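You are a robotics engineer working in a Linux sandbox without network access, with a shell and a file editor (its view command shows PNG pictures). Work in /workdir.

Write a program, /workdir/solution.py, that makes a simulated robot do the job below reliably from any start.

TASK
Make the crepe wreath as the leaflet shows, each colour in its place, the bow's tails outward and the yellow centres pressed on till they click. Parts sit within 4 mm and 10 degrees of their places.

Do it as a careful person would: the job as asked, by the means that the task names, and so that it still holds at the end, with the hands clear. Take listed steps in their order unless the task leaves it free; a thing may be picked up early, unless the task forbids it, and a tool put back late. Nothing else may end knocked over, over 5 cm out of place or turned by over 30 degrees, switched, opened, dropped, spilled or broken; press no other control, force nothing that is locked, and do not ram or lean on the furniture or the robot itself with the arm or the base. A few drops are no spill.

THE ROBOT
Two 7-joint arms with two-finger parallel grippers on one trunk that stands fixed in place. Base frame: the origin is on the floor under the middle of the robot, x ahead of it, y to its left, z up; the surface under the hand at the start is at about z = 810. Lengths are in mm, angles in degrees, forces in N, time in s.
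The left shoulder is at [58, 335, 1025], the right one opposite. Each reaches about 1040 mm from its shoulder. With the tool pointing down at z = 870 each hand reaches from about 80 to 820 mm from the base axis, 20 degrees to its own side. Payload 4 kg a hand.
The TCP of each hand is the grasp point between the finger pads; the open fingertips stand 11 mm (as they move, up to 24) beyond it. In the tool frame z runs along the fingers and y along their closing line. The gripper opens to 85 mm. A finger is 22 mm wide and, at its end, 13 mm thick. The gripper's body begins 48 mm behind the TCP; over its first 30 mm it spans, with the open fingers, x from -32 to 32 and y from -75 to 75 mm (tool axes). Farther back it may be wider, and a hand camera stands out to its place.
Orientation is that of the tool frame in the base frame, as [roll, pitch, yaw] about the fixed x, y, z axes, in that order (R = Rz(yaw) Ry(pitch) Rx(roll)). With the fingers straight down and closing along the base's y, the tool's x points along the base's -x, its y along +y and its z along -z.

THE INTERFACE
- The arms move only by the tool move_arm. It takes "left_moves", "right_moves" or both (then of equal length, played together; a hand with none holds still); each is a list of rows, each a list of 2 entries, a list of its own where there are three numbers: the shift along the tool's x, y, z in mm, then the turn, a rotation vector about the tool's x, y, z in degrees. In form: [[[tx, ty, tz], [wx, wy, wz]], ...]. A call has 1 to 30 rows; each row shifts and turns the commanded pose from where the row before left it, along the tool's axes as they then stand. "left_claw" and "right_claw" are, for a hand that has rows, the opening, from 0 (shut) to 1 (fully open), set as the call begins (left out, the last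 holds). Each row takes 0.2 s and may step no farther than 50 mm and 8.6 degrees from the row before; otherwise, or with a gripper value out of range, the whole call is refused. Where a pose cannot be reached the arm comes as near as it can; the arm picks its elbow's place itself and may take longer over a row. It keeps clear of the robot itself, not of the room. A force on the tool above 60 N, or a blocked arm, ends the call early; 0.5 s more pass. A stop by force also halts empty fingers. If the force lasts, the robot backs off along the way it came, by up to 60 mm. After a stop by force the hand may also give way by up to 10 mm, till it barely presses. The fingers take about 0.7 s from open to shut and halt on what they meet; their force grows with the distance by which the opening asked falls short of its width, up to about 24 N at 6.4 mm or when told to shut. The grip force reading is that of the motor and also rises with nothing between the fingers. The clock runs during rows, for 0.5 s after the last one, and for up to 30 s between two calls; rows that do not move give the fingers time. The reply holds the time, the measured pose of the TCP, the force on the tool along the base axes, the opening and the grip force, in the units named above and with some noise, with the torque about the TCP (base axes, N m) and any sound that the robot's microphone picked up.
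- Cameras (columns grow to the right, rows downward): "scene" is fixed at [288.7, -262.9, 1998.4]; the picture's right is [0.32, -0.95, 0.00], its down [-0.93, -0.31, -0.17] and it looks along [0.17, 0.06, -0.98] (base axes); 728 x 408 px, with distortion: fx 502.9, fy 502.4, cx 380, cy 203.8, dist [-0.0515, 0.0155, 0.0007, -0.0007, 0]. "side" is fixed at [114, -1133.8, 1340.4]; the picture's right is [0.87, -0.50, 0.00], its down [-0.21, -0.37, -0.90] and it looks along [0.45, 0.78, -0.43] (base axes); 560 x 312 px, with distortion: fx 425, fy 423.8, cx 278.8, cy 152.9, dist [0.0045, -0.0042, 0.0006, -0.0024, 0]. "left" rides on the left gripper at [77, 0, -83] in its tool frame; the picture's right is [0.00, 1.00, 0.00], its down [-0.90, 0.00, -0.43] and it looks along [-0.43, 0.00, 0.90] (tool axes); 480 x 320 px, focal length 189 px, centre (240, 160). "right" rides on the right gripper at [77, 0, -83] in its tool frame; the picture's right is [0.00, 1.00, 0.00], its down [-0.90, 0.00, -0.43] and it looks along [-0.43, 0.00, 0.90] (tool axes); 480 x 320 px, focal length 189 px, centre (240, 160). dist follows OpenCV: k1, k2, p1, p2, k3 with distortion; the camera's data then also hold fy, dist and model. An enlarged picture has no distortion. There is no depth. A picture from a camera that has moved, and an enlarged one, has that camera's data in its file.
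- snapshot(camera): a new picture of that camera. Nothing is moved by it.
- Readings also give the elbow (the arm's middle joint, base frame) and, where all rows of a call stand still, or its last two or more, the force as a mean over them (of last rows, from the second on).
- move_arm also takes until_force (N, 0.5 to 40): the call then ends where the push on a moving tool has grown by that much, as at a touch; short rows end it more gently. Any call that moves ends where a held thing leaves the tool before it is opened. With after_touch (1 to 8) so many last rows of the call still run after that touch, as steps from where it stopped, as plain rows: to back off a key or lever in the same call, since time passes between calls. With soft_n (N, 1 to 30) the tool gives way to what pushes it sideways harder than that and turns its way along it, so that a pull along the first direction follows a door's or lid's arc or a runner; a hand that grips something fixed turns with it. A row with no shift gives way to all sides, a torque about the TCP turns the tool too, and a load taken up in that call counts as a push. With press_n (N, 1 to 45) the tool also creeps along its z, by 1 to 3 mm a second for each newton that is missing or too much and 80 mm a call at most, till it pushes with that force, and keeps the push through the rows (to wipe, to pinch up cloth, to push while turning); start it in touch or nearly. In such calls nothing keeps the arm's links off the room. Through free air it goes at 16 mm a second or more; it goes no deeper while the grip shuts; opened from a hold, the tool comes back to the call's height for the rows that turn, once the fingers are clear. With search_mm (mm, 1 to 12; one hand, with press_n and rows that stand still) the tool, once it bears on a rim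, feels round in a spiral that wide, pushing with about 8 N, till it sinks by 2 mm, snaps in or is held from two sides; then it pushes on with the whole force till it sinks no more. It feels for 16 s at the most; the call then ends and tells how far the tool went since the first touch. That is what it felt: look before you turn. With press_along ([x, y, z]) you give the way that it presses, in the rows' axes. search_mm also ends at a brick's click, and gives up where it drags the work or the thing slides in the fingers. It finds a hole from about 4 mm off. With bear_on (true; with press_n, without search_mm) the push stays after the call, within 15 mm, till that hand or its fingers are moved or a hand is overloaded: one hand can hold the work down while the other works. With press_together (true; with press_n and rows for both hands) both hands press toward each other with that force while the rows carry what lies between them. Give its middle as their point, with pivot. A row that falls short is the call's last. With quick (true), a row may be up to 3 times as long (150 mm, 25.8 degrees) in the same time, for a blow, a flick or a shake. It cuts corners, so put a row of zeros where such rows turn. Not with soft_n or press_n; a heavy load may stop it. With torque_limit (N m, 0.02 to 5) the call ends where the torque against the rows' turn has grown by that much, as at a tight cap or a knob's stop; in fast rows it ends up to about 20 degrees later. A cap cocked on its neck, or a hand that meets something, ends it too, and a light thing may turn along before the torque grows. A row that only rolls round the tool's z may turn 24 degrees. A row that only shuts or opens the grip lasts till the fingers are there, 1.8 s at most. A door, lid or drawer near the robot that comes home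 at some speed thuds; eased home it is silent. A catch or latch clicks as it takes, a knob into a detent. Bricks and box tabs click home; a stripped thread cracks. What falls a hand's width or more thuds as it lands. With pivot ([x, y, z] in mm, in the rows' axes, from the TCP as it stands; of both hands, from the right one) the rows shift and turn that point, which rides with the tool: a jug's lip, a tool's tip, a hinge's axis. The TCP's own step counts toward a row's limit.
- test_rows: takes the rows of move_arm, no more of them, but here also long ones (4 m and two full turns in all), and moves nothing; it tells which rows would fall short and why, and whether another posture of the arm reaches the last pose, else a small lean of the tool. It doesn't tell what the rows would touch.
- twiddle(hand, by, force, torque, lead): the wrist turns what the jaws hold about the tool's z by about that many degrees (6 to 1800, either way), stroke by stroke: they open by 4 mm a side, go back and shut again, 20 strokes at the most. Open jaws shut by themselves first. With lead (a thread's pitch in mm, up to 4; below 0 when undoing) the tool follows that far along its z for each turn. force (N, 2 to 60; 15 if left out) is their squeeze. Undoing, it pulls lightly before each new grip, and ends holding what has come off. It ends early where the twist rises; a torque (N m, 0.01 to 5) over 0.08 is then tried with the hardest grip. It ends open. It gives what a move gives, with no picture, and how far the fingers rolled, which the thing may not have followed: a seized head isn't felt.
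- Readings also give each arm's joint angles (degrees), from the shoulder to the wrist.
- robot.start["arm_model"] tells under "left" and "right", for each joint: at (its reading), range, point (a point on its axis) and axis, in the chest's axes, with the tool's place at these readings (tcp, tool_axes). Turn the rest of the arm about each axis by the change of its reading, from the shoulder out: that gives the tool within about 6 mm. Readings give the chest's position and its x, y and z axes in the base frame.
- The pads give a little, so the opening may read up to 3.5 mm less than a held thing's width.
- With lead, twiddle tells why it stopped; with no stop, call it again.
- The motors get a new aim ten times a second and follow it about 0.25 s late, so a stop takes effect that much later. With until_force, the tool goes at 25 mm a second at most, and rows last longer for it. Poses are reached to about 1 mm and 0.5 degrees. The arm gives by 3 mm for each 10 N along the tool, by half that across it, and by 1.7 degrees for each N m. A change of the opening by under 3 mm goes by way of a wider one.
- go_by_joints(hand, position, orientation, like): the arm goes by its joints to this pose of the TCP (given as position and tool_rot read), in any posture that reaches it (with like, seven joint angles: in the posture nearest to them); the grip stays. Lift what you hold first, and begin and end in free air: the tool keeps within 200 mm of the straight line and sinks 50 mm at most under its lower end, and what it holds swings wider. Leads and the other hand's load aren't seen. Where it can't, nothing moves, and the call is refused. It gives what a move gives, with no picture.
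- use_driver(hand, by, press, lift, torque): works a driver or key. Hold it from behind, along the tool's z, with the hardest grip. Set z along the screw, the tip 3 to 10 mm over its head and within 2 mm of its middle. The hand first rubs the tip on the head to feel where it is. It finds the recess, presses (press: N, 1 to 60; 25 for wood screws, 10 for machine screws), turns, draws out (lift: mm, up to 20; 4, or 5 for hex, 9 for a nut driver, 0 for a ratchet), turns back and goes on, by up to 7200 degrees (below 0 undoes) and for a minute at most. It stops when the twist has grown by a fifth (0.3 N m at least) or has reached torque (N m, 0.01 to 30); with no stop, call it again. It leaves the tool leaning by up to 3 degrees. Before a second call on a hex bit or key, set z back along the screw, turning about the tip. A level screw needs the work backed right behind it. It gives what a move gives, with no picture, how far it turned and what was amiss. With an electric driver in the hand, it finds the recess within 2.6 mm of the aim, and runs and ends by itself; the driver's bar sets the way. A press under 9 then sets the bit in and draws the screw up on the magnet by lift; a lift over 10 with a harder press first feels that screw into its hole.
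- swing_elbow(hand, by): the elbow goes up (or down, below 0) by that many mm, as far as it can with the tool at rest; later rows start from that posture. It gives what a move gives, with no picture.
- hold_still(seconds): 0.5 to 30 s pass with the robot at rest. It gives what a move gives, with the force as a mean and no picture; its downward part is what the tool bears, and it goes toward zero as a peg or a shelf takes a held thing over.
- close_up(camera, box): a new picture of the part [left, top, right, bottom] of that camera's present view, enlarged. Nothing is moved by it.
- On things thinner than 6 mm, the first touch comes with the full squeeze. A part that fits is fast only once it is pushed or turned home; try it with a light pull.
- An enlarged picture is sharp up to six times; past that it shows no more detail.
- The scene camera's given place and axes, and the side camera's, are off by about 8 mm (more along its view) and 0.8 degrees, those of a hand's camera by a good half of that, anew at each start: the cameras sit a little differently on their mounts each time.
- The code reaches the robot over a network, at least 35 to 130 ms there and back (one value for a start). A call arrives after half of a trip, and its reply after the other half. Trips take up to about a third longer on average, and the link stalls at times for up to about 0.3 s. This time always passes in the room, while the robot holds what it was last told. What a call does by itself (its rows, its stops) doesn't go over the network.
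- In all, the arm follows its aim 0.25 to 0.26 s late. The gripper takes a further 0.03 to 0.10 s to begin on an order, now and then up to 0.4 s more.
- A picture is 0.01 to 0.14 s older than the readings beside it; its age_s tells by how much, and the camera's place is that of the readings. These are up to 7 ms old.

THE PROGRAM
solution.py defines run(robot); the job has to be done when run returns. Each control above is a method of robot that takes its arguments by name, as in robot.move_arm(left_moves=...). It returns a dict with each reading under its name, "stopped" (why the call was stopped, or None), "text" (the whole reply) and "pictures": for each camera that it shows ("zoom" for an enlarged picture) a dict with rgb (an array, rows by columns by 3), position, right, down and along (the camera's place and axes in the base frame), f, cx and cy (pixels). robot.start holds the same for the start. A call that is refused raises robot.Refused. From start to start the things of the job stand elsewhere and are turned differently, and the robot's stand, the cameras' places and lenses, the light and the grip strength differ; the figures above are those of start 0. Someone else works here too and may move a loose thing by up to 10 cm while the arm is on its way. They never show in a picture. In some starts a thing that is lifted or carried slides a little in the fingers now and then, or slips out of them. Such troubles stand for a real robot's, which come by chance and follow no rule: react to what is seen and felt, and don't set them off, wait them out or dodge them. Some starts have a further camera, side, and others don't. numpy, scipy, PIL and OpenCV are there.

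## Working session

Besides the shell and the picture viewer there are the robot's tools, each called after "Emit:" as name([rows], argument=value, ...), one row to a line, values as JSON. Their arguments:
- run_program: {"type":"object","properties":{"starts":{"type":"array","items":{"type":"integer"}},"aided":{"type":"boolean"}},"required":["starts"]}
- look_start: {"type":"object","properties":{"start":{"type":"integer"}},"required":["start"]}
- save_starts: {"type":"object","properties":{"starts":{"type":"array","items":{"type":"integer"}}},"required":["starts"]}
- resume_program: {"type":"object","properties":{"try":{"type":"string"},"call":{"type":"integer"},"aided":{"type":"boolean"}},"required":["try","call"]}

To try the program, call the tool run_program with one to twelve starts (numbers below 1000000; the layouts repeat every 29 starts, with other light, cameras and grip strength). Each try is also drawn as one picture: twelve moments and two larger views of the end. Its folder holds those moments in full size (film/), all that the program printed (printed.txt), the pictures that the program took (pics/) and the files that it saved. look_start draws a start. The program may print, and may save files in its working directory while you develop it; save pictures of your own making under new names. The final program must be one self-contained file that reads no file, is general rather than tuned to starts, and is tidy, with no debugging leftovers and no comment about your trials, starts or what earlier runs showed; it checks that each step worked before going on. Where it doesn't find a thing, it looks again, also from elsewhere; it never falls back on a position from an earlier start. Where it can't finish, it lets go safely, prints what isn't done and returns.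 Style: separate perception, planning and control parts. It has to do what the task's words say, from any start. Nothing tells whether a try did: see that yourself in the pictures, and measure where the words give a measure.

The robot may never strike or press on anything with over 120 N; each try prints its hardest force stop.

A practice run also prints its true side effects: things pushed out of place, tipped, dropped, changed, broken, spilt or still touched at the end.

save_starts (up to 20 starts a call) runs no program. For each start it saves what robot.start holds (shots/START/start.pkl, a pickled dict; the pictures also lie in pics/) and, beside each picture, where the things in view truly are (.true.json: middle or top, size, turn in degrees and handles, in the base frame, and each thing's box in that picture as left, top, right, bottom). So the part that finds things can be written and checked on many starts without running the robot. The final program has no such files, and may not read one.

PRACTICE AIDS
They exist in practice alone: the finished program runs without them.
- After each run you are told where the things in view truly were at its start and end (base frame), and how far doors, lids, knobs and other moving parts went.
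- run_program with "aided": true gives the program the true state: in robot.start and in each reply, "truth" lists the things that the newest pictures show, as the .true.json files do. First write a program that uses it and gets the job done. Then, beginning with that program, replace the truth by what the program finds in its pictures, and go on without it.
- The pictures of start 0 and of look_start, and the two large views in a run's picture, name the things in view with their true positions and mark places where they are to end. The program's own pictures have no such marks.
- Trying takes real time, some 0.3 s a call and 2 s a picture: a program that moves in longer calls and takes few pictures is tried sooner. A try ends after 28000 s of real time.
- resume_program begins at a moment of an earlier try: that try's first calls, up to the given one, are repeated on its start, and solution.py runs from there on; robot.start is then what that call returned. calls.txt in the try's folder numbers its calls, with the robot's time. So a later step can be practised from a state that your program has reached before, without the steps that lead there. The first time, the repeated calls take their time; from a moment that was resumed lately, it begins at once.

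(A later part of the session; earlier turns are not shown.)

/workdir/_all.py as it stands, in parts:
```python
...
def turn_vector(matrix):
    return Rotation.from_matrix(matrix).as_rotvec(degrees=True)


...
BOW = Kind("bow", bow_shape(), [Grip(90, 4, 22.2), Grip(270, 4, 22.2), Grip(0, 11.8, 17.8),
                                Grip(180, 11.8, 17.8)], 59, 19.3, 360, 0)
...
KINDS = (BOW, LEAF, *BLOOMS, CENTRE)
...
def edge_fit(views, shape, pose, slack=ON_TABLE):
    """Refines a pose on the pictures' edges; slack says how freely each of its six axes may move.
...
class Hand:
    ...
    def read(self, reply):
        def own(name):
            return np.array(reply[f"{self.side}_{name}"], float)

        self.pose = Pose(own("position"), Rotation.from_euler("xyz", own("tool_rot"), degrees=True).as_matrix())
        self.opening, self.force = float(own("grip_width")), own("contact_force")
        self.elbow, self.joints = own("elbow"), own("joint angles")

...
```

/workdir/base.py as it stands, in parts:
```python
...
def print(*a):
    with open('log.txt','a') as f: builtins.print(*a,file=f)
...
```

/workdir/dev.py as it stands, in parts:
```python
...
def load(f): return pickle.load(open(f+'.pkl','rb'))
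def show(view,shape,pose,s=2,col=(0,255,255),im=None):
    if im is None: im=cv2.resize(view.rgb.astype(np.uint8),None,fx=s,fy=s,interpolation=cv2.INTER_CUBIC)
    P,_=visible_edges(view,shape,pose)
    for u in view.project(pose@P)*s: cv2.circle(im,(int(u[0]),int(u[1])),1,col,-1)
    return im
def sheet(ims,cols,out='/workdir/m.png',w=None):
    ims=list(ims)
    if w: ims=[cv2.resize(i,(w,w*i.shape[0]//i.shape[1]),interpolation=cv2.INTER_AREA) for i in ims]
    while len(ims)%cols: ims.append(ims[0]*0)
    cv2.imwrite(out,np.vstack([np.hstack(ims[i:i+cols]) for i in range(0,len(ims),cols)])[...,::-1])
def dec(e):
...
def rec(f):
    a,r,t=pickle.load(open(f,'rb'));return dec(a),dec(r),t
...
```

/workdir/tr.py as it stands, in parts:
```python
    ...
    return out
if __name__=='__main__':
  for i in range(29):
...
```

Emit:
run_program(starts=[1,4,7,11,16,18,19,22,23,25,2,8], aided=true)

```text
start 1: the program ran to its end; ended at 203 s after 102 calls; force stops 0; side effects: none; picture: runs/013_start1/film.png
truly, at the start (base frame, mm): wreath ring middle [575.0, -302.0, 832.0], turned -93.0 degrees; leaf pair middle [391.0, -447.0, 814.0], turned -115.0 degrees; pink crepe bloom middle [400.0, -94.0, 816.0], turned -71.0 degrees; leaf pair middle [492.0, -540.0, 814.0], turned -89.0 degrees; white crepe bloom middle [528.0, 80.0, 816.0], turned 85.0 degrees; leaf pair middle [572.0, -501.0, 814.0], turned -116.0 degrees; orange crepe bloom middle [638.0, 24.0, 816.0], turned 81.0 degrees; leaf pair middle [253.0, -571.0, 814.0], turned -64.0 degrees; pink crepe bloom middle [700.0, 168.0, 816.0], turned -151.0 degrees; leaf pair middle [393.0, -774.0, 814.0], turned -170.0 degrees; white crepe bloom middle [625.0, -88.0, 816.0], turned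 27.0 degrees; leaf pair middle [596.0, -846.0, 814.0], turned -168.0 degrees; orange crepe bloom middle [540.0, 207.0, 816.0], turned 179.0 degrees; crepe bow middle [687.0, -575.0, 820.0], turned 23.0 degrees; small flower centre middle [508.0, -49.0, 817.0], turned -97.0 degrees; small flower centre middle [603.0, 143.0, 817.0], turned -21.0 degrees
truly, at the end (base frame, mm): wreath ring middle [575.0, -302.0, 832.0], turned -93.0 degrees; leaf pair middle [391.0, -447.0, 814.0], turned -115.0 degrees; pink crepe bloom middle [400.0, -94.0, 816.0], turned -71.0 degrees; leaf pair middle [492.0, -540.0, 814.0], turned -89.0 degrees; white crepe bloom middle [528.0, 80.0, 816.0], turned 85.0 degrees; leaf pair middle [564.0, -460.0, 820.0], turned -121.0 degrees; orange crepe bloom middle [638.0, 24.0, 816.0], turned 81.0 degrees; leaf pair middle [686.0, -385.0, 814.0], turned 60.0 degrees; pink crepe bloom middle [700.0, 168.0, 816.0], turned -151.0 degrees; leaf pair middle [393.0, -774.0, 814.0], turned -170.0 degrees; white crepe bloom middle [625.0, -88.0, 816.0], turned 27.0 degrees; leaf pair middle [596.0, -846.0, 814.0], turned -168.0 degrees; orange crepe bloom middle [540.0, 207.0, 816.0], turned 179.0 degrees; crepe bow middle [516.0, -298.0, 829.0], turned 101.0 degrees; small flower centre middle [508.0, -49.0, 817.0], turned -97.0 degrees; small flower centre middle [603.0, 143.0, 817.0], turned -21.0 degrees
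dev: mounted 0 real 685 cpu 105 153:the leaf pair is not where it was; 192:the leaf pair is not where it was

start 4: the program ran to its end; ended at 431 s after 241 calls; force stops 0; side effects: none; picture: runs/013_start4/film.png
truly, at the start (base frame, mm): wreath ring middle [645.0, -269.0, 832.0], turned -2.0 degrees; leaf pair middle [457.0, -389.0, 814.0], turned -103.0 degrees; pink crepe bloom middle [524.0, -79.0, 816.0], turned -46.0 degrees; leaf pair middle [555.0, -481.0, 814.0], turned -90.0 degrees; white crepe bloom middle [509.0, 67.0, 816.0], turned 18.0 degrees; leaf pair middle [629.0, -487.0, 814.0], turned 91.0 degrees; orange crepe bloom middle [713.0, 65.0, 816.0], turned -56.0 degrees; leaf pair middle [739.0, -643.0, 814.0], turned 84.0 degrees; pink crepe bloom middle [634.0, 267.0, 816.0], turned 46.0 degrees; leaf pair middle [632.0, -767.0, 814.0], turned -29.0 degrees; white crepe bloom middle [700.0, -51.0, 816.0], turned -32.0 degrees; leaf pair middle [627.0, -615.0, 814.0], turned -148.0 degrees; orange crepe bloom middle [367.0, -87.0, 816.0], turned -114.0 degrees; crepe bow middle [728.0, -496.0, 820.0], turned 97.0 degrees; small flower centre middle [515.0, 212.0, 817.0], turned 161.0 degrees; small flower centre middle [792.0, 155.0, 817.0], turned 79.0 degrees
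truly, at the end (base frame, mm): wreath ring middle [645.0, -269.0, 832.0], turned -2.0 degrees; leaf pair middle [421.0, -460.0, 814.0], turned 77.0 degrees; pink crepe bloom middle [555.0, -128.0, 816.0], turned -35.0 degrees; leaf pair middle [499.0, -527.0, 814.0], turned 18.0 degrees; white crepe bloom middle [500.0, 3.0, 816.0], turned 19.0 degrees; leaf pair middle [629.0, -487.0, 814.0], turned 91.0 degrees; orange crepe bloom middle [713.0, 65.0, 816.0], turned -56.0 degrees; leaf pair middle [739.0, -643.0, 815.0], turned 85.0 degrees; pink crepe bloom middle [634.0, 267.0, 816.0], turned 46.0 degrees; leaf pair middle [632.0, -767.0, 814.0], turned -29.0 degrees; white crepe bloom middle [750.0, -100.0, 816.0], turned 17.0 degrees; leaf pair middle [627.0, -615.0, 814.0], turned -148.0 degrees; orange crepe bloom middle [384.0, -156.0, 816.0], turned -165.0 degrees; crepe bow middle [730.0, -590.0, 823.0], turned -89.0 degrees; small flower centre middle [515.0, 212.0, 817.0], turned 161.0 degrees; small flower centre middle [792.0, 155.0, 817.0], turned 79.0 degrees
dev: mounted 0 real 830 cpu 96

start 7: the program ran to its end; ended at 244 s after 128 calls; force stops 0; side effects: none; picture: runs/013_start7/film.png
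truly, at the start (base frame, mm): wreath ring middle [571.0, -280.0, 832.0], turned -176.0 degrees; leaf pair middle [360.0, -405.0, 814.0], turned 171.0 degrees; pink crepe bloom middle [414.0, -80.0, 816.0], turned -107.0 degrees; leaf pair middle [237.0, -633.0, 814.0], turned -2.0 degrees; white crepe bloom middle [499.0, 271.0, 816.0], turned -73.0 degrees; leaf pair middle [519.0, -497.0, 814.0], turned -74.0 degrees; orange crepe bloom middle [619.0, 257.0, 816.0], turned 168.0 degrees; leaf pair middle [353.0, -550.0, 814.0], turned 23.0 degrees; pink crepe bloom middle [497.0, 160.0, 816.0], turned -106.0 degrees; leaf pair middle [627.0, -510.0, 814.0], turned 175.0 degrees; white crepe bloom middle [540.0, -49.0, 816.0], turned -36.0 degrees; leaf pair middle [406.0, -698.0, 814.0], turned 25.0 degrees; orange crepe bloom middle [354.0, -249.0, 816.0], turned 174.0 degrees; crepe bow middle [765.0, -544.0, 820.0], turned -161.0 degrees; small flower centre middle [534.0, 59.0, 817.0], turned 155.0 degrees; small flower centre middle [677.0, 56.0, 817.0], turned 63.0 degrees
truly, at the end (base frame, mm): wreath ring middle [571.0, -280.0, 832.0], turned -176.0 degrees; leaf pair middle [582.0, -229.0, 818.0], turned -160.0 degrees; pink crepe bloom middle [414.0, -80.0, 816.0], turned -107.0 degrees; leaf pair middle [554.0, -393.0, 828.0], turned 61.0 degrees; white crepe bloom middle [499.0, 271.0, 816.0], turned -73.0 degrees; leaf pair middle [602.0, -201.0, 835.0], turned 12.0 degrees; orange crepe bloom middle [619.0, 257.0, 816.0], turned 168.0 degrees; leaf pair middle [308.0, -523.0, 814.0], turned 24.0 degrees; pink crepe bloom middle [497.0, 160.0, 816.0], turned -106.0 degrees; leaf pair middle [627.0, -510.0, 814.0], turned 175.0 degrees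; white crepe bloom middle [540.0, -49.0, 816.0], turned -36.0 degrees; leaf pair middle [406.0, -698.0, 814.0], turned 25.0 degrees; orange crepe bloom middle [354.0, -249.0, 816.0], turned 174.0 degrees; crepe bow middle [562.0, -161.0, 834.0], turned 95.0 degrees; small flower centre middle [534.0, 59.0, 817.0], turned 155.0 degrees; small flower centre middle [677.0, 56.0, 817.0], turned 63.0 degrees
dev: mounted 1 real 693 cpu 103 207:the leaf pair is not where it was; 225:the fingers missed the leaf pair; 236:the leaf pair is not where it was

start 11: the program ran to its end; ended at 383 s after 223 calls; force stops 0; side effects: none; picture: runs/013_start11/film.png
truly, at the start (base frame, mm): wreath ring middle [688.0, -194.0, 832.0], turned -97.0 degrees; leaf pair middle [530.0, -416.0, 814.0], turned -79.0 degrees; pink crepe bloom middle [816.0, 199.0, 816.0], turned 11.0 degrees; leaf pair middle [602.0, -450.0, 814.0], turned -79.0 degrees; white crepe bloom middle [674.0, 280.0, 816.0], turned -141.0 degrees; leaf pair middle [663.0, -589.0, 814.0], turned 18.0 degrees; orange crepe bloom middle [751.0, 31.0, 816.0], turned 79.0 degrees; leaf pair middle [444.0, -282.0, 814.0], turned -103.0 degrees; pink crepe bloom middle [564.0, 42.0, 816.0], turned -92.0 degrees; leaf pair middle [524.0, -636.0, 814.0], turned 0.0 degrees; white crepe bloom middle [579.0, 160.0, 816.0], turned -34.0 degrees; leaf pair middle [429.0, -517.0, 814.0], turned 79.0 degrees; orange crepe bloom middle [446.0, -134.0, 816.0], turned -28.0 degrees; crepe bow middle [705.0, -478.0, 820.0], turned 179.0 degrees; small flower centre middle [668.0, 65.0, 817.0], turned 28.0 degrees; small flower centre middle [417.0, 107.0, 817.0], turned 78.0 degrees
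truly, at the end (base frame, mm): wreath ring middle [688.0, -193.0, 832.0], turned -97.0 degrees; leaf pair middle [631.0, -155.0, 824.0], turned -80.0 degrees; pink crepe bloom middle [816.0, 199.0, 816.0], turned 11.0 degrees; leaf pair middle [773.0, -248.0, 828.0], turned -33.0 degrees; white crepe bloom middle [674.0, 280.0, 816.0], turned -141.0 degrees; leaf pair middle [663.0, -589.0, 814.0], turned 18.0 degrees; orange crepe bloom middle [558.0, -254.0, 819.0], turned 66.0 degrees; leaf pair middle [637.0, -110.0, 837.0], turned -91.0 degrees; pink crepe bloom middle [570.0, 49.0, 816.0], turned -90.0 degrees; leaf pair middle [617.0, -263.0, 828.0], turned 46.0 degrees; white crepe bloom middle [569.0, 149.0, 816.0], turned -30.0 degrees; leaf pair middle [698.0, -293.0, 828.0], turned 95.0 degrees; orange crepe bloom middle [446.0, -134.0, 816.0], turned -28.0 degrees; crepe bow middle [570.0, -178.0, 834.0], turned 174.0 degrees; small flower centre middle [668.0, 65.0, 817.0], turned 28.0 degrees; small flower centre middle [417.0, 107.0, 817.0], turned 78.0 degrees
dev: mounted 4 real 806 cpu 111

start 16: the program ran to its end; ended at 592 s after 329 calls; force stops 0; side effects: none; picture: runs/013_start16/film.png
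truly, at the start (base frame, mm): wreath ring middle [623.0, -231.0, 832.0], turned 9.0 degrees; leaf pair middle [307.0, -548.0, 814.0], turned -172.0 degrees; pink crepe bloom middle [694.0, 225.0, 816.0], turned 90.0 degrees; leaf pair middle [906.0, -553.0, 814.0], turned -64.0 degrees; white crepe bloom middle [454.0, 223.0, 816.0], turned -159.0 degrees; leaf pair middle [538.0, -470.0, 814.0], turned -74.0 degrees; orange crepe bloom middle [582.0, 123.0, 816.0], turned -3.0 degrees; leaf pair middle [411.0, -405.0, 814.0], turned -104.0 degrees; pink crepe bloom middle [560.0, 284.0, 816.0], turned 4.0 degrees; leaf pair middle [482.0, -633.0, 814.0], turned 97.0 degrees; white crepe bloom middle [554.0, 25.0, 816.0], turned -157.0 degrees; leaf pair middle [634.0, -522.0, 814.0], turned -94.0 degrees; orange crepe bloom middle [386.0, -238.0, 816.0], turned -151.0 degrees; crepe bow middle [778.0, -546.0, 820.0], turned 71.0 degrees; small flower centre middle [394.0, -134.0, 817.0], turned -126.0 degrees; small flower centre middle [689.0, -64.0, 817.0], turned 49.0 degrees
truly, at the end (base frame, mm): wreath ring middle [623.0, -231.0, 832.0], turned 9.0 degrees; leaf pair middle [716.0, -195.0, 828.0], turned -159.0 degrees; pink crepe bloom middle [647.0, 225.0, 816.0], turned 91.0 degrees; leaf pair middle [556.0, -304.0, 828.0], turned -133.0 degrees; white crepe bloom middle [472.0, 225.0, 816.0], turned -165.0 degrees; leaf pair middle [523.0, -224.0, 828.0], turned -4.0 degrees; orange crepe bloom middle [595.0, 126.0, 816.0], turned 0.0 degrees; leaf pair middle [653.0, -135.0, 828.0], turned -106.0 degrees; pink crepe bloom middle [560.0, 284.0, 816.0], turned 4.0 degrees; leaf pair middle [710.0, -281.0, 828.0], turned 149.0 degrees; white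 crepe bloom middle [554.0, 25.0, 816.0], turned -157.0 degrees; leaf pair middle [567.0, -149.0, 828.0], turned -56.0 degrees; orange crepe bloom middle [386.0, -238.0, 816.0], turned -151.0 degrees; crepe bow middle [642.0, -350.0, 834.0], turned -81.0 degrees; small flower centre middle [394.0, -134.0, 817.0], turned -126.0 degrees; small flower centre middle [689.0, -64.0, 817.0], turned 49.0 degrees
dev: mounted 7 real 972 cpu 137 136:sight_load

start 18: the program ran to its end; ended at 562 s after 298 calls; force stops 0; side effects: none; picture: runs/013_start18/film.png
truly, at the start (base frame, mm): wreath ring middle [566.0, -176.0, 832.0], turned -171.0 degrees; leaf pair middle [443.0, -462.0, 814.0], turned -99.0 degrees; pink crepe bloom middle [528.0, 43.0, 816.0], turned 83.0 degrees; leaf pair middle [846.0, -582.0, 814.0], turned 76.0 degrees; white crepe bloom middle [623.0, 235.0, 816.0], turned -13.0 degrees; leaf pair middle [552.0, -399.0, 814.0], turned -95.0 degrees; orange crepe bloom middle [507.0, 256.0, 816.0], turned 156.0 degrees; leaf pair middle [459.0, -651.0, 814.0], turned 11.0 degrees; pink crepe bloom middle [510.0, 371.0, 816.0], turned 25.0 degrees; leaf pair middle [616.0, -664.0, 814.0], turned -116.0 degrees; white crepe bloom middle [349.0, 104.0, 816.0], turned 1.0 degrees; leaf pair middle [315.0, -397.0, 814.0], turned 39.0 degrees; orange crepe bloom middle [299.0, -96.0, 816.0], turned -128.0 degrees; crepe bow middle [661.0, -408.0, 820.0], turned -170.0 degrees; small flower centre middle [423.0, 54.0, 817.0], turned 105.0 degrees; small flower centre middle [458.0, 111.0, 817.0], turned -53.0 degrees
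truly, at the end (base frame, mm): wreath ring middle [566.0, -175.0, 832.0], turned -171.0 degrees; leaf pair middle [624.0, -257.0, 828.0], turned -56.0 degrees; pink crepe bloom middle [481.0, -76.0, 825.0], turned 93.0 degrees; leaf pair middle [633.0, -101.0, 828.0], turned 48.0 degrees; white crepe bloom middle [620.0, 225.0, 816.0], turned -15.0 degrees; leaf pair middle [478.0, -126.0, 828.0], turned -28.0 degrees; orange crepe bloom middle [484.0, -156.0, 832.0], turned 121.0 degrees; leaf pair middle [474.0, -212.0, 828.0], turned 20.0 degrees; pink crepe bloom middle [510.0, 371.0, 816.0], turned 25.0 degrees; leaf pair middle [538.0, -271.0, 830.0], turned -106.0 degrees; white crepe bloom middle [567.0, -306.0, 824.0], turned -52.0 degrees; leaf pair middle [666.0, -181.0, 828.0], turned 176.0 degrees; orange crepe bloom middle [264.0, -153.0, 816.0], turned -129.0 degrees; crepe bow middle [547.0, -57.0, 834.0], turned 99.0 degrees; small flower centre middle [423.0, 54.0, 817.0], turned 105.0 degrees; small flower centre middle [445.0, 99.0, 817.0], turned -54.0 degrees
dev: mounted 7 real 1005 cpu 150 101:sight_load; 123:insert; 125:sight_load; 127:sight_load; 402:the fingers missed the orange bloom

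start 19: the program ran to its end; ended at 805 s after 492 calls; force stops 0; side effects: none; picture: runs/013_start19/film.png
truly, at the start (base frame, mm): wreath ring middle [580.0, -136.0, 832.0], turned -94.0 degrees; leaf pair middle [378.0, -174.0, 814.0], turned -66.0 degrees; pink crepe bloom middle [562.0, 74.0, 816.0], turned -86.0 degrees; leaf pair middle [548.0, -341.0, 814.0], turned -126.0 degrees; white crepe bloom middle [465.0, 71.0, 816.0], turned 108.0 degrees; leaf pair middle [604.0, -462.0, 814.0], turned 135.0 degrees; orange crepe bloom middle [760.0, 148.0, 816.0], turned 9.0 degrees; leaf pair middle [484.0, -495.0, 814.0], turned -38.0 degrees; pink crepe bloom middle [473.0, 219.0, 816.0], turned 168.0 degrees; leaf pair middle [281.0, -464.0, 814.0], turned 155.0 degrees; white crepe bloom middle [646.0, 194.0, 816.0], turned -113.0 degrees; leaf pair middle [552.0, -623.0, 814.0], turned 27.0 degrees; orange crepe bloom middle [363.0, -56.0, 816.0], turned -104.0 degrees; crepe bow middle [729.0, -583.0, 820.0], turned -99.0 degrees; small flower centre middle [330.0, 192.0, 817.0], turned 48.0 degrees; small flower centre middle [535.0, 296.0, 817.0], turned -92.0 degrees
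truly, at the end (base frame, mm): wreath ring middle [578.0, -135.0, 832.0], turned -94.0 degrees; leaf pair middle [378.0, -174.0, 814.0], turned -66.0 degrees; pink crepe bloom middle [562.0, 74.0, 816.0], turned -86.0 degrees; leaf pair middle [548.0, -341.0, 814.0], turned -126.0 degrees; white crepe bloom middle [683.0, -133.0, 831.0], turned 77.0 degrees; leaf pair middle [604.0, -462.0, 814.0], turned 135.0 degrees; orange crepe bloom middle [760.0, 148.0, 816.0], turned 9.0 degrees; leaf pair middle [484.0, -495.0, 814.0], turned -38.0 degrees; pink crepe bloom middle [545.0, -162.0, 818.0], turned 127.0 degrees; leaf pair middle [281.0, -464.0, 814.0], turned 155.0 degrees; white crepe bloom middle [646.0, 194.0, 816.0], turned -113.0 degrees; leaf pair middle [552.0, -623.0, 814.0], turned 27.0 degrees; orange crepe bloom middle [562.0, -84.0, 819.0], turned -122.0 degrees; crepe bow middle [480.0, -117.0, 855.0], turned 173.0 degrees; small flower centre middle [648.0, -22.0, 817.0], turned 21.0 degrees; small flower centre middle [535.0, 296.0, 817.0], turned -92.0 degrees
dev: mounted 0 real 1532 cpu 472 103:sight_load; 107:sight_load; 132:insert; 134:sight_load; 138:the bow slipped; 212:no bow is in sight; 282:no bow is in sight; 360:no bow is in sight; 442:no bow is in sight; 530:no bow is in sight; 598:no bow is in sight

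start 22: the program ran to its end; ended at 756 s after 448 calls; force stops 0; side effects: none; picture: runs/013_start22/film.png
truly, at the start (base frame, mm): wreath ring middle [550.0, -244.0, 832.0], turned -89.0 degrees; leaf pair middle [391.0, -557.0, 814.0], turned 19.0 degrees; pink crepe bloom middle [333.0, -236.0, 816.0], turned 120.0 degrees; leaf pair middle [508.0, -451.0, 814.0], turned -84.0 degrees; white crepe bloom middle [336.0, -76.0, 816.0], turned -167.0 degrees; leaf pair middle [563.0, -444.0, 814.0], turned -86.0 degrees; orange crepe bloom middle [720.0, 187.0, 816.0], turned 161.0 degrees; leaf pair middle [471.0, -679.0, 814.0], turned -141.0 degrees; pink crepe bloom middle [391.0, 187.0, 816.0], turned -108.0 degrees; leaf pair middle [783.0, -768.0, 814.0], turned -21.0 degrees; white crepe bloom middle [543.0, 79.0, 816.0], turned 27.0 degrees; leaf pair middle [315.0, -392.0, 814.0], turned -123.0 degrees; orange crepe bloom middle [500.0, -35.0, 816.0], turned -93.0 degrees; crepe bow middle [669.0, -510.0, 820.0], turned -115.0 degrees; small flower centre middle [594.0, -46.0, 817.0], turned -155.0 degrees; small flower centre middle [665.0, -45.0, 817.0], turned -49.0 degrees
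truly, at the end (base frame, mm): wreath ring middle [551.0, -243.0, 832.0], turned -89.0 degrees; leaf pair middle [490.0, -322.0, 828.0], turned 53.0 degrees; pink crepe bloom middle [640.0, -197.0, 839.0], turned 91.0 degrees; leaf pair middle [575.0, -340.0, 828.0], turned -76.0 degrees; white crepe bloom middle [575.0, -340.0, 839.0], turned 134.0 degrees; leaf pair middle [642.0, -284.0, 828.0], turned -24.0 degrees; orange crepe bloom middle [486.0, -166.0, 839.0], turned 136.0 degrees; leaf pair middle [640.0, -198.0, 828.0], turned -152.0 degrees; pink crepe bloom middle [490.0, -323.0, 839.0], turned -179.0 degrees; leaf pair middle [487.0, -167.0, 828.0], turned -50.0 degrees; white crepe bloom middle [571.0, -145.0, 840.0], turned 0.0 degrees; leaf pair middle [571.0, -145.0, 828.0], turned -101.0 degrees; orange crepe bloom middle [642.0, -284.0, 839.0], turned -90.0 degrees; crepe bow middle [431.0, -245.0, 834.0], turned -179.0 degrees; small flower centre middle [595.0, -146.0, 846.0], turned -152.0 degrees; small flower centre middle [426.0, -293.0, 817.0], turned -87.0 degrees
dev: mounted 13 real 1183 cpu 164 102:sight_load

start 23: the program ran to its end; ended at 691 s after 411 calls; force stops 0; side effects: none; picture: runs/013_start23/film.png
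truly, at the start (base frame, mm): wreath ring middle [608.0, -200.0, 832.0], turned -90.0 degrees; leaf pair middle [607.0, -748.0, 814.0], turned 167.0 degrees; pink crepe bloom middle [603.0, 61.0, 816.0], turned -99.0 degrees; leaf pair middle [406.0, -163.0, 814.0], turned 94.0 degrees; white crepe bloom middle [494.0, 130.0, 816.0], turned 174.0 degrees; leaf pair middle [640.0, -461.0, 814.0], turned 117.0 degrees; orange crepe bloom middle [821.0, 125.0, 816.0], turned 106.0 degrees; leaf pair middle [334.0, -231.0, 814.0], turned 81.0 degrees; pink crepe bloom middle [769.0, 308.0, 816.0], turned -60.0 degrees; leaf pair middle [414.0, -616.0, 814.0], turned 109.0 degrees; white crepe bloom middle [711.0, -10.0, 816.0], turned 71.0 degrees; leaf pair middle [635.0, -647.0, 814.0], turned -150.0 degrees; orange crepe bloom middle [499.0, 29.0, 816.0], turned -67.0 degrees; crepe bow middle [870.0, -627.0, 820.0], turned 68.0 degrees; small flower centre middle [727.0, 99.0, 817.0], turned -124.0 degrees; small flower centre middle [463.0, 208.0, 817.0], turned -153.0 degrees
truly, at the end (base frame, mm): wreath ring middle [606.0, -201.0, 832.0], turned -89.0 degrees; leaf pair middle [607.0, -748.0, 814.0], turned 167.0 degrees; pink crepe bloom middle [603.0, 61.0, 816.0], turned -99.0 degrees; leaf pair middle [406.0, -163.0, 814.0], turned 94.0 degrees; white crepe bloom middle [494.0, 130.0, 816.0], turned 174.0 degrees; leaf pair middle [640.0, -461.0, 814.0], turned 117.0 degrees; orange crepe bloom middle [821.0, 125.0, 816.0], turned 106.0 degrees; leaf pair middle [334.0, -231.0, 814.0], turned 81.0 degrees; pink crepe bloom middle [769.0, 308.0, 816.0], turned -60.0 degrees; leaf pair middle [414.0, -616.0, 814.0], turned 109.0 degrees; white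 crepe bloom middle [711.0, -10.0, 816.0], turned 71.0 degrees; leaf pair middle [635.0, -647.0, 814.0], turned -150.0 degrees; orange crepe bloom middle [499.0, 29.0, 816.0], turned -67.0 degrees; crepe bow middle [484.0, -220.0, 835.0], turned 169.0 degrees; small flower centre middle [645.0, 150.0, 817.0], turned -123.0 degrees; small flower centre middle [563.0, -100.0, 831.0], turned -179.0 degrees
dev: mounted 0 real 1259 cpu 283 96:the fingers missed the bow; 106:the bow is not where it was; 160:sight_load; 186:insert; 188:sight_load; 193:sight_load; 227:insert; 228:sight_load; 233:sight_load; 258:insert; 258:the bow did not go on; 262:the bow slipped; 312:no bow is in sight; 412:the wreath was not found; 482:no bow is in sight

start 25: the program ran to its end; ended at 796 s after 497 calls; force stops 0; side effects: none; picture: runs/013_start25/film.png
truly, at the start (base frame, mm): wreath ring middle [580.0, -151.0, 832.0], turned -87.0 degrees; leaf pair middle [403.0, -609.0, 814.0], turned -159.0 degrees; pink crepe bloom middle [363.0, 14.0, 816.0], turned -64.0 degrees; leaf pair middle [311.0, -489.0, 814.0], turned 39.0 degrees; white crepe bloom middle [351.0, 207.0, 816.0], turned -56.0 degrees; leaf pair middle [740.0, -588.0, 814.0], turned 2.0 degrees; orange crepe bloom middle [526.0, 282.0, 816.0], turned 137.0 degrees; leaf pair middle [835.0, -478.0, 814.0], turned 6.0 degrees; pink crepe bloom middle [564.0, 159.0, 816.0], turned -55.0 degrees; leaf pair middle [666.0, -421.0, 814.0], turned -178.0 degrees; white crepe bloom middle [787.0, 155.0, 816.0], turned 11.0 degrees; leaf pair middle [357.0, -238.0, 814.0], turned -95.0 degrees; orange crepe bloom middle [526.0, 46.0, 816.0], turned -130.0 degrees; crepe bow middle [548.0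, -442.0, 820.0], turned 9.0 degrees; small flower centre middle [675.0, 147.0, 817.0], turned 153.0 degrees; small flower centre middle [650.0, 65.0, 817.0], turned 15.0 degrees
truly, at the end (base frame, mm): wreath ring middle [582.0, -151.0, 832.0], turned -87.0 degrees; leaf pair middle [675.0, -189.0, 828.0], turned 157.0 degrees; pink crepe bloom middle [524.0, -233.0, 839.0], turned -88.0 degrees; leaf pair middle [669.0, -102.0, 828.0], turned 30.0 degrees; white crepe bloom middle [610.0, -247.0, 839.0], turned -89.0 degrees; leaf pair middle [599.0, -52.0, 828.0], turned 80.0 degrees; orange crepe bloom middle [515.0, -76.0, 839.0], turned 94.0 degrees; leaf pair middle [515.0, -76.0, 828.0], turned 132.0 degrees; pink crepe bloom middle [669.0, -102.0, 839.0], turned -88.0 degrees; leaf pair middle [524.0, -232.0, 828.0], turned -125.0 degrees; white crepe bloom middle [599.0, -52.0, 839.0], turned 5.0 degrees; leaf pair middle [610.0, -247.0, 828.0], turned -73.0 degrees; orange crepe bloom middle [674.0, -189.0, 839.0], turned -177.0 degrees; crepe bow middle [463.0, -158.0, 834.0], turned -176.0 degrees; small flower centre middle [553.0, -137.0, 817.0], turned 178.0 degrees; small flower centre middle [577.0, -111.0, 820.0], turned 26.0 degrees
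dev: mounted 15 real 1234 cpu 160 350:sight_load; 426:sight_load

start 2: the program ran to its end; ended at 253 s after 138 calls; force stops 0; side effects: none; picture: runs/013_start2/film.png
truly, at the start (base frame, mm): wreath ring middle [658.0, -200.0, 832.0], turned -90.0 degrees; leaf pair middle [657.0, -372.0, 814.0], turned 172.0 degrees; pink crepe bloom middle [702.0, 191.0, 816.0], turned -149.0 degrees; leaf pair middle [574.0, -698.0, 814.0], turned 160.0 degrees; white crepe bloom middle [459.0, -40.0, 816.0], turned 56.0 degrees; leaf pair middle [757.0, -644.0, 814.0], turned 93.0 degrees; orange crepe bloom middle [928.0, 142.0, 816.0], turned -78.0 degrees; leaf pair middle [460.0, -312.0, 814.0], turned -7.0 degrees; pink crepe bloom middle [576.0, 138.0, 816.0], turned -166.0 degrees; leaf pair middle [601.0, -545.0, 814.0], turned -105.0 degrees; white crepe bloom middle [683.0, 14.0, 816.0], turned -102.0 degrees; leaf pair middle [687.0, -480.0, 814.0], turned -117.0 degrees; orange crepe bloom middle [471.0, -196.0, 816.0], turned -4.0 degrees; crepe bow middle [788.0, -468.0, 820.0], turned 171.0 degrees; small flower centre middle [590.0, -15.0, 817.0], turned 77.0 degrees; small flower centre middle [718.0, 108.0, 817.0], turned -114.0 degrees
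truly, at the end (base frame, mm): wreath ring middle [658.0, -200.0, 832.0], turned -90.0 degrees; leaf pair middle [657.0, -372.0, 814.0], turned 171.0 degrees; pink crepe bloom middle [767.0, 187.0, 818.0], turned -148.0 degrees; leaf pair middle [574.0, -698.0, 814.0], turned 160.0 degrees; white crepe bloom middle [487.0, -232.0, 818.0], turned 63.0 degrees; leaf pair middle [757.0, -644.0, 814.0], turned 93.0 degrees; orange crepe bloom middle [731.0, 167.0, 817.0], turned -35.0 degrees; leaf pair middle [460.0, -312.0, 814.0], turned -7.0 degrees; pink crepe bloom middle [576.0, 138.0, 816.0], turned -166.0 degrees; leaf pair middle [601.0, -545.0, 814.0], turned -105.0 degrees; white crepe bloom middle [683.0, 14.0, 816.0], turned -102.0 degrees; leaf pair middle [687.0, -480.0, 814.0], turned -117.0 degrees; orange crepe bloom middle [472.0, -197.0, 818.0], turned -3.0 degrees; crepe bow middle [630.0, -354.0, 828.0], turned 178.0 degrees; small flower centre middle [726.0, -368.0, 817.0], turned 83.0 degrees; small flower centre middle [718.0, 108.0, 817.0], turned -114.0 degrees
dev: mounted 0 real 689 cpu 95 109:no way to take the leaf pair; 112:no way to take the leaf pair; 131:the fingers missed the pink bloom

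start 8: the program ran to its end; ended at 326 s after 165 calls; force stops 0; side effects: none; picture: runs/013_start8/film.png
truly, at the start (base frame, mm): wreath ring middle [714.0, -176.0, 832.0], turned -90.0 degrees; leaf pair middle [503.0, -216.0, 814.0], turned -162.0 degrees; pink crepe bloom middle [425.0, 117.0, 816.0], turned -79.0 degrees; leaf pair middle [608.0, -567.0, 814.0], turned -114.0 degrees; white crepe bloom middle [509.0, 6.0, 816.0], turned 65.0 degrees; leaf pair middle [717.0, -391.0, 814.0], turned -111.0 degrees; orange crepe bloom middle [781.0, 4.0, 816.0], turned -86.0 degrees; leaf pair middle [591.0, -676.0, 814.0], turned -158.0 degrees; pink crepe bloom middle [559.0, 209.0, 816.0], turned 62.0 degrees; leaf pair middle [839.0, -649.0, 814.0], turned 163.0 degrees; white crepe bloom middle [633.0, 39.0, 816.0], turned -26.0 degrees; leaf pair middle [718.0, -613.0, 814.0], turned -79.0 degrees; orange crepe bloom middle [461.0, -104.0, 816.0], turned 101.0 degrees; crepe bow middle [854.0, -474.0, 820.0], turned -84.0 degrees; small flower centre middle [1014.0, 125.0, 817.0], turned 108.0 degrees; small flower centre middle [644.0, 158.0, 817.0], turned 157.0 degrees
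truly, at the end (base frame, mm): wreath ring middle [714.0, -176.0, 832.0], turned -90.0 degrees; leaf pair middle [503.0, -216.0, 814.0], turned -162.0 degrees; pink crepe bloom middle [375.0, 65.0, 816.0], turned 89.0 degrees; leaf pair middle [608.0, -567.0, 814.0], turned -114.0 degrees; white crepe bloom middle [545.0, -25.0, 816.0], turned 45.0 degrees; leaf pair middle [717.0, -391.0, 814.0], turned -111.0 degrees; orange crepe bloom middle [781.0, 4.0, 816.0], turned -86.0 degrees; leaf pair middle [591.0, -676.0, 814.0], turned -158.0 degrees; pink crepe bloom middle [559.0, 209.0, 816.0], turned 62.0 degrees; leaf pair middle [839.0, -649.0, 814.0], turned 163.0 degrees; white crepe bloom middle [633.0, 39.0, 816.0], turned -26.0 degrees; leaf pair middle [718.0, -613.0, 814.0], turned -79.0 degrees; orange crepe bloom middle [475.0, -175.0, 816.0], turned -129.0 degrees; crepe bow middle [854.0, -474.0, 820.0], turned -84.0 degrees; small flower centre middle [1014.0, 125.0, 817.0], turned 108.0 degrees; small flower centre middle [644.0, 158.0, 817.0], turned 157.0 degrees
dev: mounted 0 real 745 cpu 89
```

```bash
cd /workdir; ev(){ echo "=== $1"; awk -v a=$2 -v b=$3 '$1>=a && $1<=b' runs/013_start$1/log.txt | grep -v "> sight_load" | sed 's/ j \[.*\] */ /; s/the force on the tool changed.*//' | cut -c1-170; }; ev 19 92 140; ev 23 148 190 | grep -E "fit_|press|insert"; ev 18 95 128 | grep -E "fit_|press|insert"
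```

```text
=== 19
93       #35 move r 4 {'right_claw': 0.0} [ 731.8 -563.4  839.1   -8.8    7.8] F [0.8, 0.1, -0.7] w 22.2 
93    v016 fit_lying ([ 732.  -563.5  810. ] y-99.0 0.82)
94       #37 move r 4  [ 731.8 -562.7  902.6   -8.8    7.8] F [0.0, -0.4, -1.1] w 22.2 
94 < pick (right None)
94 > mount (right 0) 
94 > sight_peg (right 0) 
98       #38 move r 17  [527.5 -81.9 905.6 266.8   8. ] F [-0.5, -1.0, 1.0] w 22.2 
98    v017 fit_held ([-3.6  0.1 29. ] r[123.7 123.7   7.1] 0.83)
98 < sight_load True
98    v018 fit_peg ([ 579.8 -135.8  810. ] y176.2 0.92 0.88)
98 < sight_peg True
98 > insert (right 0) {'search': None}
103       #40 move r 4  [ 478.9 -128.4  903.   266.5    7.9] F [-0.1, -0.1, -0.2] w 22.2 
103    v019 fit_held ([-2.6 -0.1 27.5] r[123.6 123.8   8.9] 0.66)
103 < sight_load False
107       #42 move r 3  [ 480.5 -128.   900.4  266.     7.4] F [-0.7, 0.2, -1.0] w 22.2 
107    v020 fit_held ([-1.8 -0.1 26.6] r[123.4 123.6   8.5] 0.64)
107 < sight_load False
111       #44 move r 3  [ 480.5 -128.   900.4  266.     7.4] F [-0.4, 0.0, -0.7] w 22.2 
111    v021 fit_held ([-2.1 -0.1 26.9] r[123.4 123.7   8.6] 0.67)
111 < sight_load True
117       #46 move r 10 {'until_force': 3.5} [ 481.6 -128.   864.7  266.5    7.4] F [-0.2, -0.1, -0.3] w 22.2 
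118       #47 move r 2  [ 481.5 -127.9  865.   266.5    7.4] F [0.1, 0.5, 0.0] w 22.2 
119       #48 move r 3  [ 480.7 -128.   865.2  266.5    7.4] F [-0.3, 0.6, 0.1] w 22.2 
120       #49 move r 3  [ 479.7 -128.5  865.1  266.5    7.4] F [0.6, 0.0, 0.3] w 22.2 
121       #50 move r 3  [ 479.6 -127.5  865.2  266.5    7.5] F [-0.1, -0.1, -0.7] w 22.2 
122       #51 move r 3  [ 480.5 -127.5  865.3  266.5    7.5] F [-0.2, -0.1, -0.6] w 22.2 
125       #52 move r 9 {'press_n': 8.0} [ 480.3 -127.   852.7  266.3    7.5] F [-2.0, -1.1, 8.1] w 22.2 
126       #53 move r 5 {'press_n': 8.0} [ 480.4 -127.   852.7  266.3    7.5] F [-1.3, -1.4, 8.5] w 22.2 
128       #54 move r 5 {'press_n': 12.8} [ 480.5 -126.9  852.7  266.3    7.6] F [-3.7, -1.4, 12.2] w 22.2 
129       #55 move r 2  [ 480.2 -126.9  852.7  266.3    7.5] F [-1.5, -0.7, 5.4] w 22.2 
130       #56 move r 2  [ 480.3 -127.   852.7  266.4    7.5] F [-0.8, -0.3, 5.4] w 22.2 
131       #57 move r 2  [ 480.  -127.   852.7  266.4    7.4] F [1.6, -0.5, 2.4] w 22.2 
132       #58 move r 4  [ 479.9 -126.6  900.5  266.4    7.5] F [-0.1, 0.5, -0.2] w 22.2 
132 < insert False
132 > sight_peg (right 0) 
134       #59 move r 4  [527.6 -83.  901.6 266.4   7.5] F [-0.3, 0.3, -0.3] w 22.2 
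134    v022 fit_held ([-3.5  0.1 28.8] r[123.6 123.8   7.3] 0.83)
134 < sight_load False
134    v023 fit_peg ([ 577.7 -134.6  810. ] y176.0 0.94 0.85)
134 < sight_peg True
134 > insert (right 0) {'search': 3}
138       #61 move r 4  [ 477.  -127.3  902.2  265.8    7.1] F [0.1, -0.5, 1.4] w 0.2 
138 SETBACK insert the bow slipped
138 > recover () 
139       #62 move l 2  [ 288.8  501.4 1140.1   15.    -0.2] F [-0.8, -0.5, -0.5] w 85.3 stopped in row 1 (right hand): the held thing left the tool; the commanded pose i
140       #63 move r 2  [ 477.1 -127.3  902.1  265.8    7.1] F [0.7, 0.4, -0.3] w 0.2 
140 > search_near (right [ 477.1 -127.3  810. ] bow) 
151    v024 fit_lying ([ 569.2 -549.8  810. ] y120.1 0.77)
155    v025 fit_held ([-0.4 -0.1 28.1] r[ 127.1 -126.9    0.9] 0.78)
155    v026 fit_peg ([ 607.4 -200.2  810. ] y-180.0 0.84 0.86)
155 > insert (right 0) {'search': None}
160    v027 fit_held ([ 1.8  0.  26. ] r[ 127.  -126.7    0.4] 0.63)
165    v028 fit_held ([ 1.9  0.  25.9] r[ 127.  -126.8    0.4] 0.63)
178       #76 move r 9 {'press_n': 8.0} [ 507.3 -202.4  857.6   90.3   -0.4] F [-0.7, -0.2, 0.0] w 21.9 
180       #77 move r 7 {'press_n': 8.0} [ 507.5 -201.5  852.3   90.3   -0.3] F [-1.7, -1.7, 7.9] w 21.9 
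182       #78 move r 5 {'press_n': 12.8} [ 507.5 -201.5  852.2   90.3   -0.2] F [-1.2, -1.8, 12.4] w 21.9 
186 < insert False
188    v029 fit_held ([-0.3 -0.1 28. ] r[ 127.2 -126.9    0.6] 0.81)
188    v030 fit_peg ([ 606.  -201.8  810. ] y-179.5 0.87 0.90)
188 > insert (right 0) {'search': 3}
99    v017 fit_held ([ 1.5 -0.1 28.9] r[ 127.4 -127.1    0.8] 0.87)
99    v018 fit_peg ([ 565.5 -175.7  810. ] y98.7 0.98 0.96)
99 > insert (right 0) {'search': None}
101    v019 fit_held ([ 3.1  0.1 27.1] r[ 127.1 -127.1    0.9] 0.67)
105    v020 fit_held ([ 3.2  0.1 27. ] r[ 127.  -127.2    0.7] 0.67)
116       #47 move r 9 {'press_n': 8.0} [547.4 -77.  853.2   8.5   0.1] F [-0.3, 0.0, 0.9] w 21.9 
117       #48 move r 5 {'press_n': 8.0} [547.4 -77.  853.2   8.5   0.1] F [-2.0, -0.9, 7.0] w 21.9 
119       #49 move r 5 {'press_n': 12.8} [547.4 -77.  853.2   8.5   0.1] F [-3.1, -2.1, 12.2] w 21.9 
123 < insert False
125    v021 fit_held ([ 1.6 -0.1 28.8] r[ 127.3 -127.     1.1] 0.89)
125    v022 fit_peg ([ 563.9 -176.   810. ] y99.3 1.00 0.96)
125 > insert (right 0) {'search': 3}
127    v023 fit_held ([ 2.6  0.1 27.7] r[ 127.  -127.     1.2] 0.73)
```

```bash
cd /workdir; cat > t9.py <<'E'
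from dev import *
import time,re
ims=[]
for run in sorted(glob.glob('runs/013_start*')):
    L=open(run+'/log.txt').read().split('\n')
    for i,l in enumerate(L):
        if 'sight_load False' in l:
            n=re.search(r'v(\d+)',L[i-1])[1]
            a,r,t=rec(glob.glob(f'{run}/v{n}_*')[0]); v,kind,pose=a
            p0,(s0,)=edge_fit([v],kind.shape,pose,np.array([.1,.1,.1,.2,.2,.2]))
            p=r[0]
            print(run[9:],n,kind.name,'f %.0f'%v.focal,'stay %.2f'%s0,'%.2f'%r[1],'tool shift',p.p-pose.p,'own',turn_vector(pose.R.T@p.R))
            if kind is not BOW or len(ims)<2: ims.append(show(v,kind.shape,p,1,im=show(v,kind.shape,pose,1,(255,255,0))))
sheet(ims,3)
E
python t9.py
```

```text
start16 022 bow f 643 stay 0.75 0.71 tool shift [ 1.26 -0.18 -1.47] own [ 0.26  1.17 -0.02]
start18 019 bow f 657 stay 0.68 0.67 tool shift [ 1.56  0.1  -1.79] own [0.01 0.47 0.09]
start18 021 bow f 362 stay 0.71 0.89 tool shift [-1.49 -0.2   1.67] own [ 0.15  0.04 -0.16]
start18 023 bow f 657 stay 0.71 0.73 tool shift [ 1.04  0.21 -1.13] own [-0.06  0.18  0.13]
start19 019 bow f 625 stay 0.64 0.66 tool shift [ 1.13 -0.17 -1.4 ] own [0.25 0.77 0.2 ]
start19 020 bow f 616 stay 0.66 0.64 tool shift [ 0.8   0.04 -0.88] own [ 0.01 -0.35 -0.03]
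start19 022 bow f 387 stay 0.58 0.83 tool shift [-1.7   0.14  2.2 ] own [ 0.67 -0.41 -0.05]
start22 019 bow f 686 stay 0.76 0.75 tool shift [ 0.72  0.06 -1.06] own [ 0.04 -0.11  0.14]
start23 027 bow f 686 stay 0.78 0.63 tool shift [ 2.24  0.   -2.5 ] own [-0.41  0.42 -0.22]
start23 029 bow f 368 stay 0.57 0.81 tool shift [-2.06 -0.14  2.03] own [ 0.26 -0.16 -0.01]
start23 031 bow f 681 stay 0.61 0.60 tool shift [ 2.12  0.09 -2.11] own [-0.31 -0.14 -0.03]
start23 033 bow f 371 stay 0.58 0.79 tool shift [-2.14 -0.09  2.06] own [0.33 0.14 0.03]
start23 035 bow f 681 stay 0.62 0.64 tool shift [ 1.98  0.11 -1.92] own [-0.27 -0.01 -0.01]
start25 065 leaf pair f 441 stay 0.28 0.90 tool shift [-2.89  0.04  1.21] own [-0.29  0.02  0.29]
start25 081 white bloom f 387 stay 0.67 0.92 tool shift [ 0.07 -0.07 -0.3 ] own [ 0.32  0.14 -3.13]
```

View /workdir/m.png

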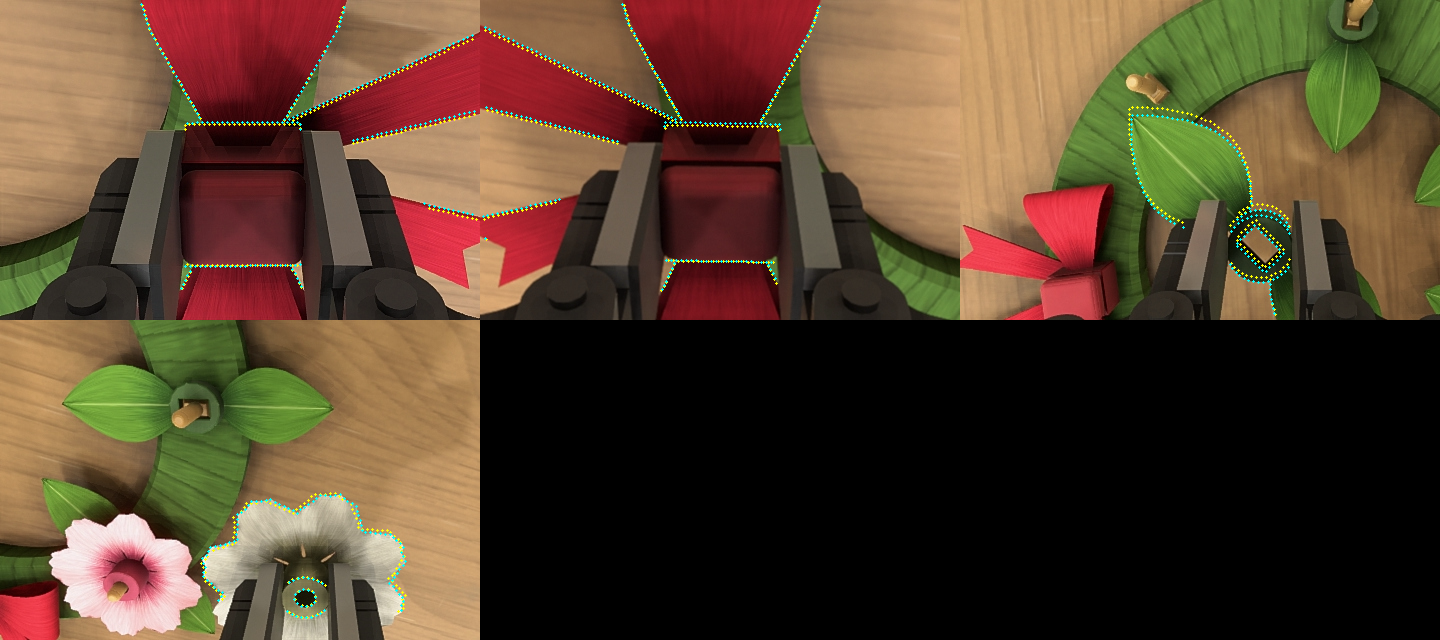

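```bash
cd /workdir; cat > t10.py <<'E'
from dev import *
def cases():
    for f in sorted(glob.glob('runs/013_start*/drop*.pkl')):
        kn,k,at,shots=pickle.load(open(f,'rb'))
        yield f[14:-4].replace('/drop','_'),dec(kn),KINDS[k],at,[(dec(w),dec(z),tt,T) for w,z,tt,T in shots]
if __name__=='__main__':
    ims=[]
    for name,sc,kind,at,shots in cases():
        tt=([s[2] for s in shots if s[2]] or [None])[0]
        im=shots[0][1].rgb.astype(np.uint8)[:,80:400].copy()
        cv2.putText(im,f"{name} {tt['tilt'] if tt else '?'}",(4,26),0,.9,(255,255,255),2);ims.append(im)
    print(len(ims));sheet(ims,9,w=200)
E
python t10.py; grep -h FLIP runs/013*/log.txt | head -20; grep -h skip runs/013*/log.txt
```

```text
46
94 FLIP [ 730. -515.  910.   90.  -58.] 16.220185992227364
135 FLIP [ 457.  -389.1  910.    60.   -58. ] 0.0
175 FLIP [524.2 -79.1 910.  120.  -58. ] 0.0
210 FLIP [700.3 -51.8 910.  135.  -58. ] 35.960050582471396
251 FLIP [367.4 -87.1 910.  105.  -58. ] 0.0
291 FLIP [585.1 137.2 910.   75.  -58. ] 0.0
333 FLIP [ 462.  -555.6  910.    30.   -40. ] 0.0
367 FLIP [ 554.6 -480.4  910.    75.   -58. ] 0.0
405 FLIP [ 497.2 -548.5  910.    60.   -58. ] 0.0
102 FLIP [424.7 116.8 910.   45.  -58. ] 0.0
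142 FLIP [508.8   5.7 910.   60.  -58. ] 0.0
187 FLIP [ 461.  -104.1  910.   105.   -58. ] 0.0
227 FLIP [ 488.6 -416.2  910.     0.   -30. ] 0.0
262 FLIP [ 578.  -467.9  910.    60.   -40. ] 0.0
301 FLIP [ 482.2 -554.4  910.    30.   -40. ] 0.0
153 skip the leaf pair is not where it was
192 skip the leaf pair is not where it was
402 skip the fingers missed the orange bloom
109 skip no way to take the leaf pair
112 skip no way to take the leaf pair
131 skip the fingers missed the pink bloom
207 skip the leaf pair is not where it was
225 skip the fingers missed the leaf pair
236 skip the leaf pair is not where it was
151 skip the left arm fell short
```

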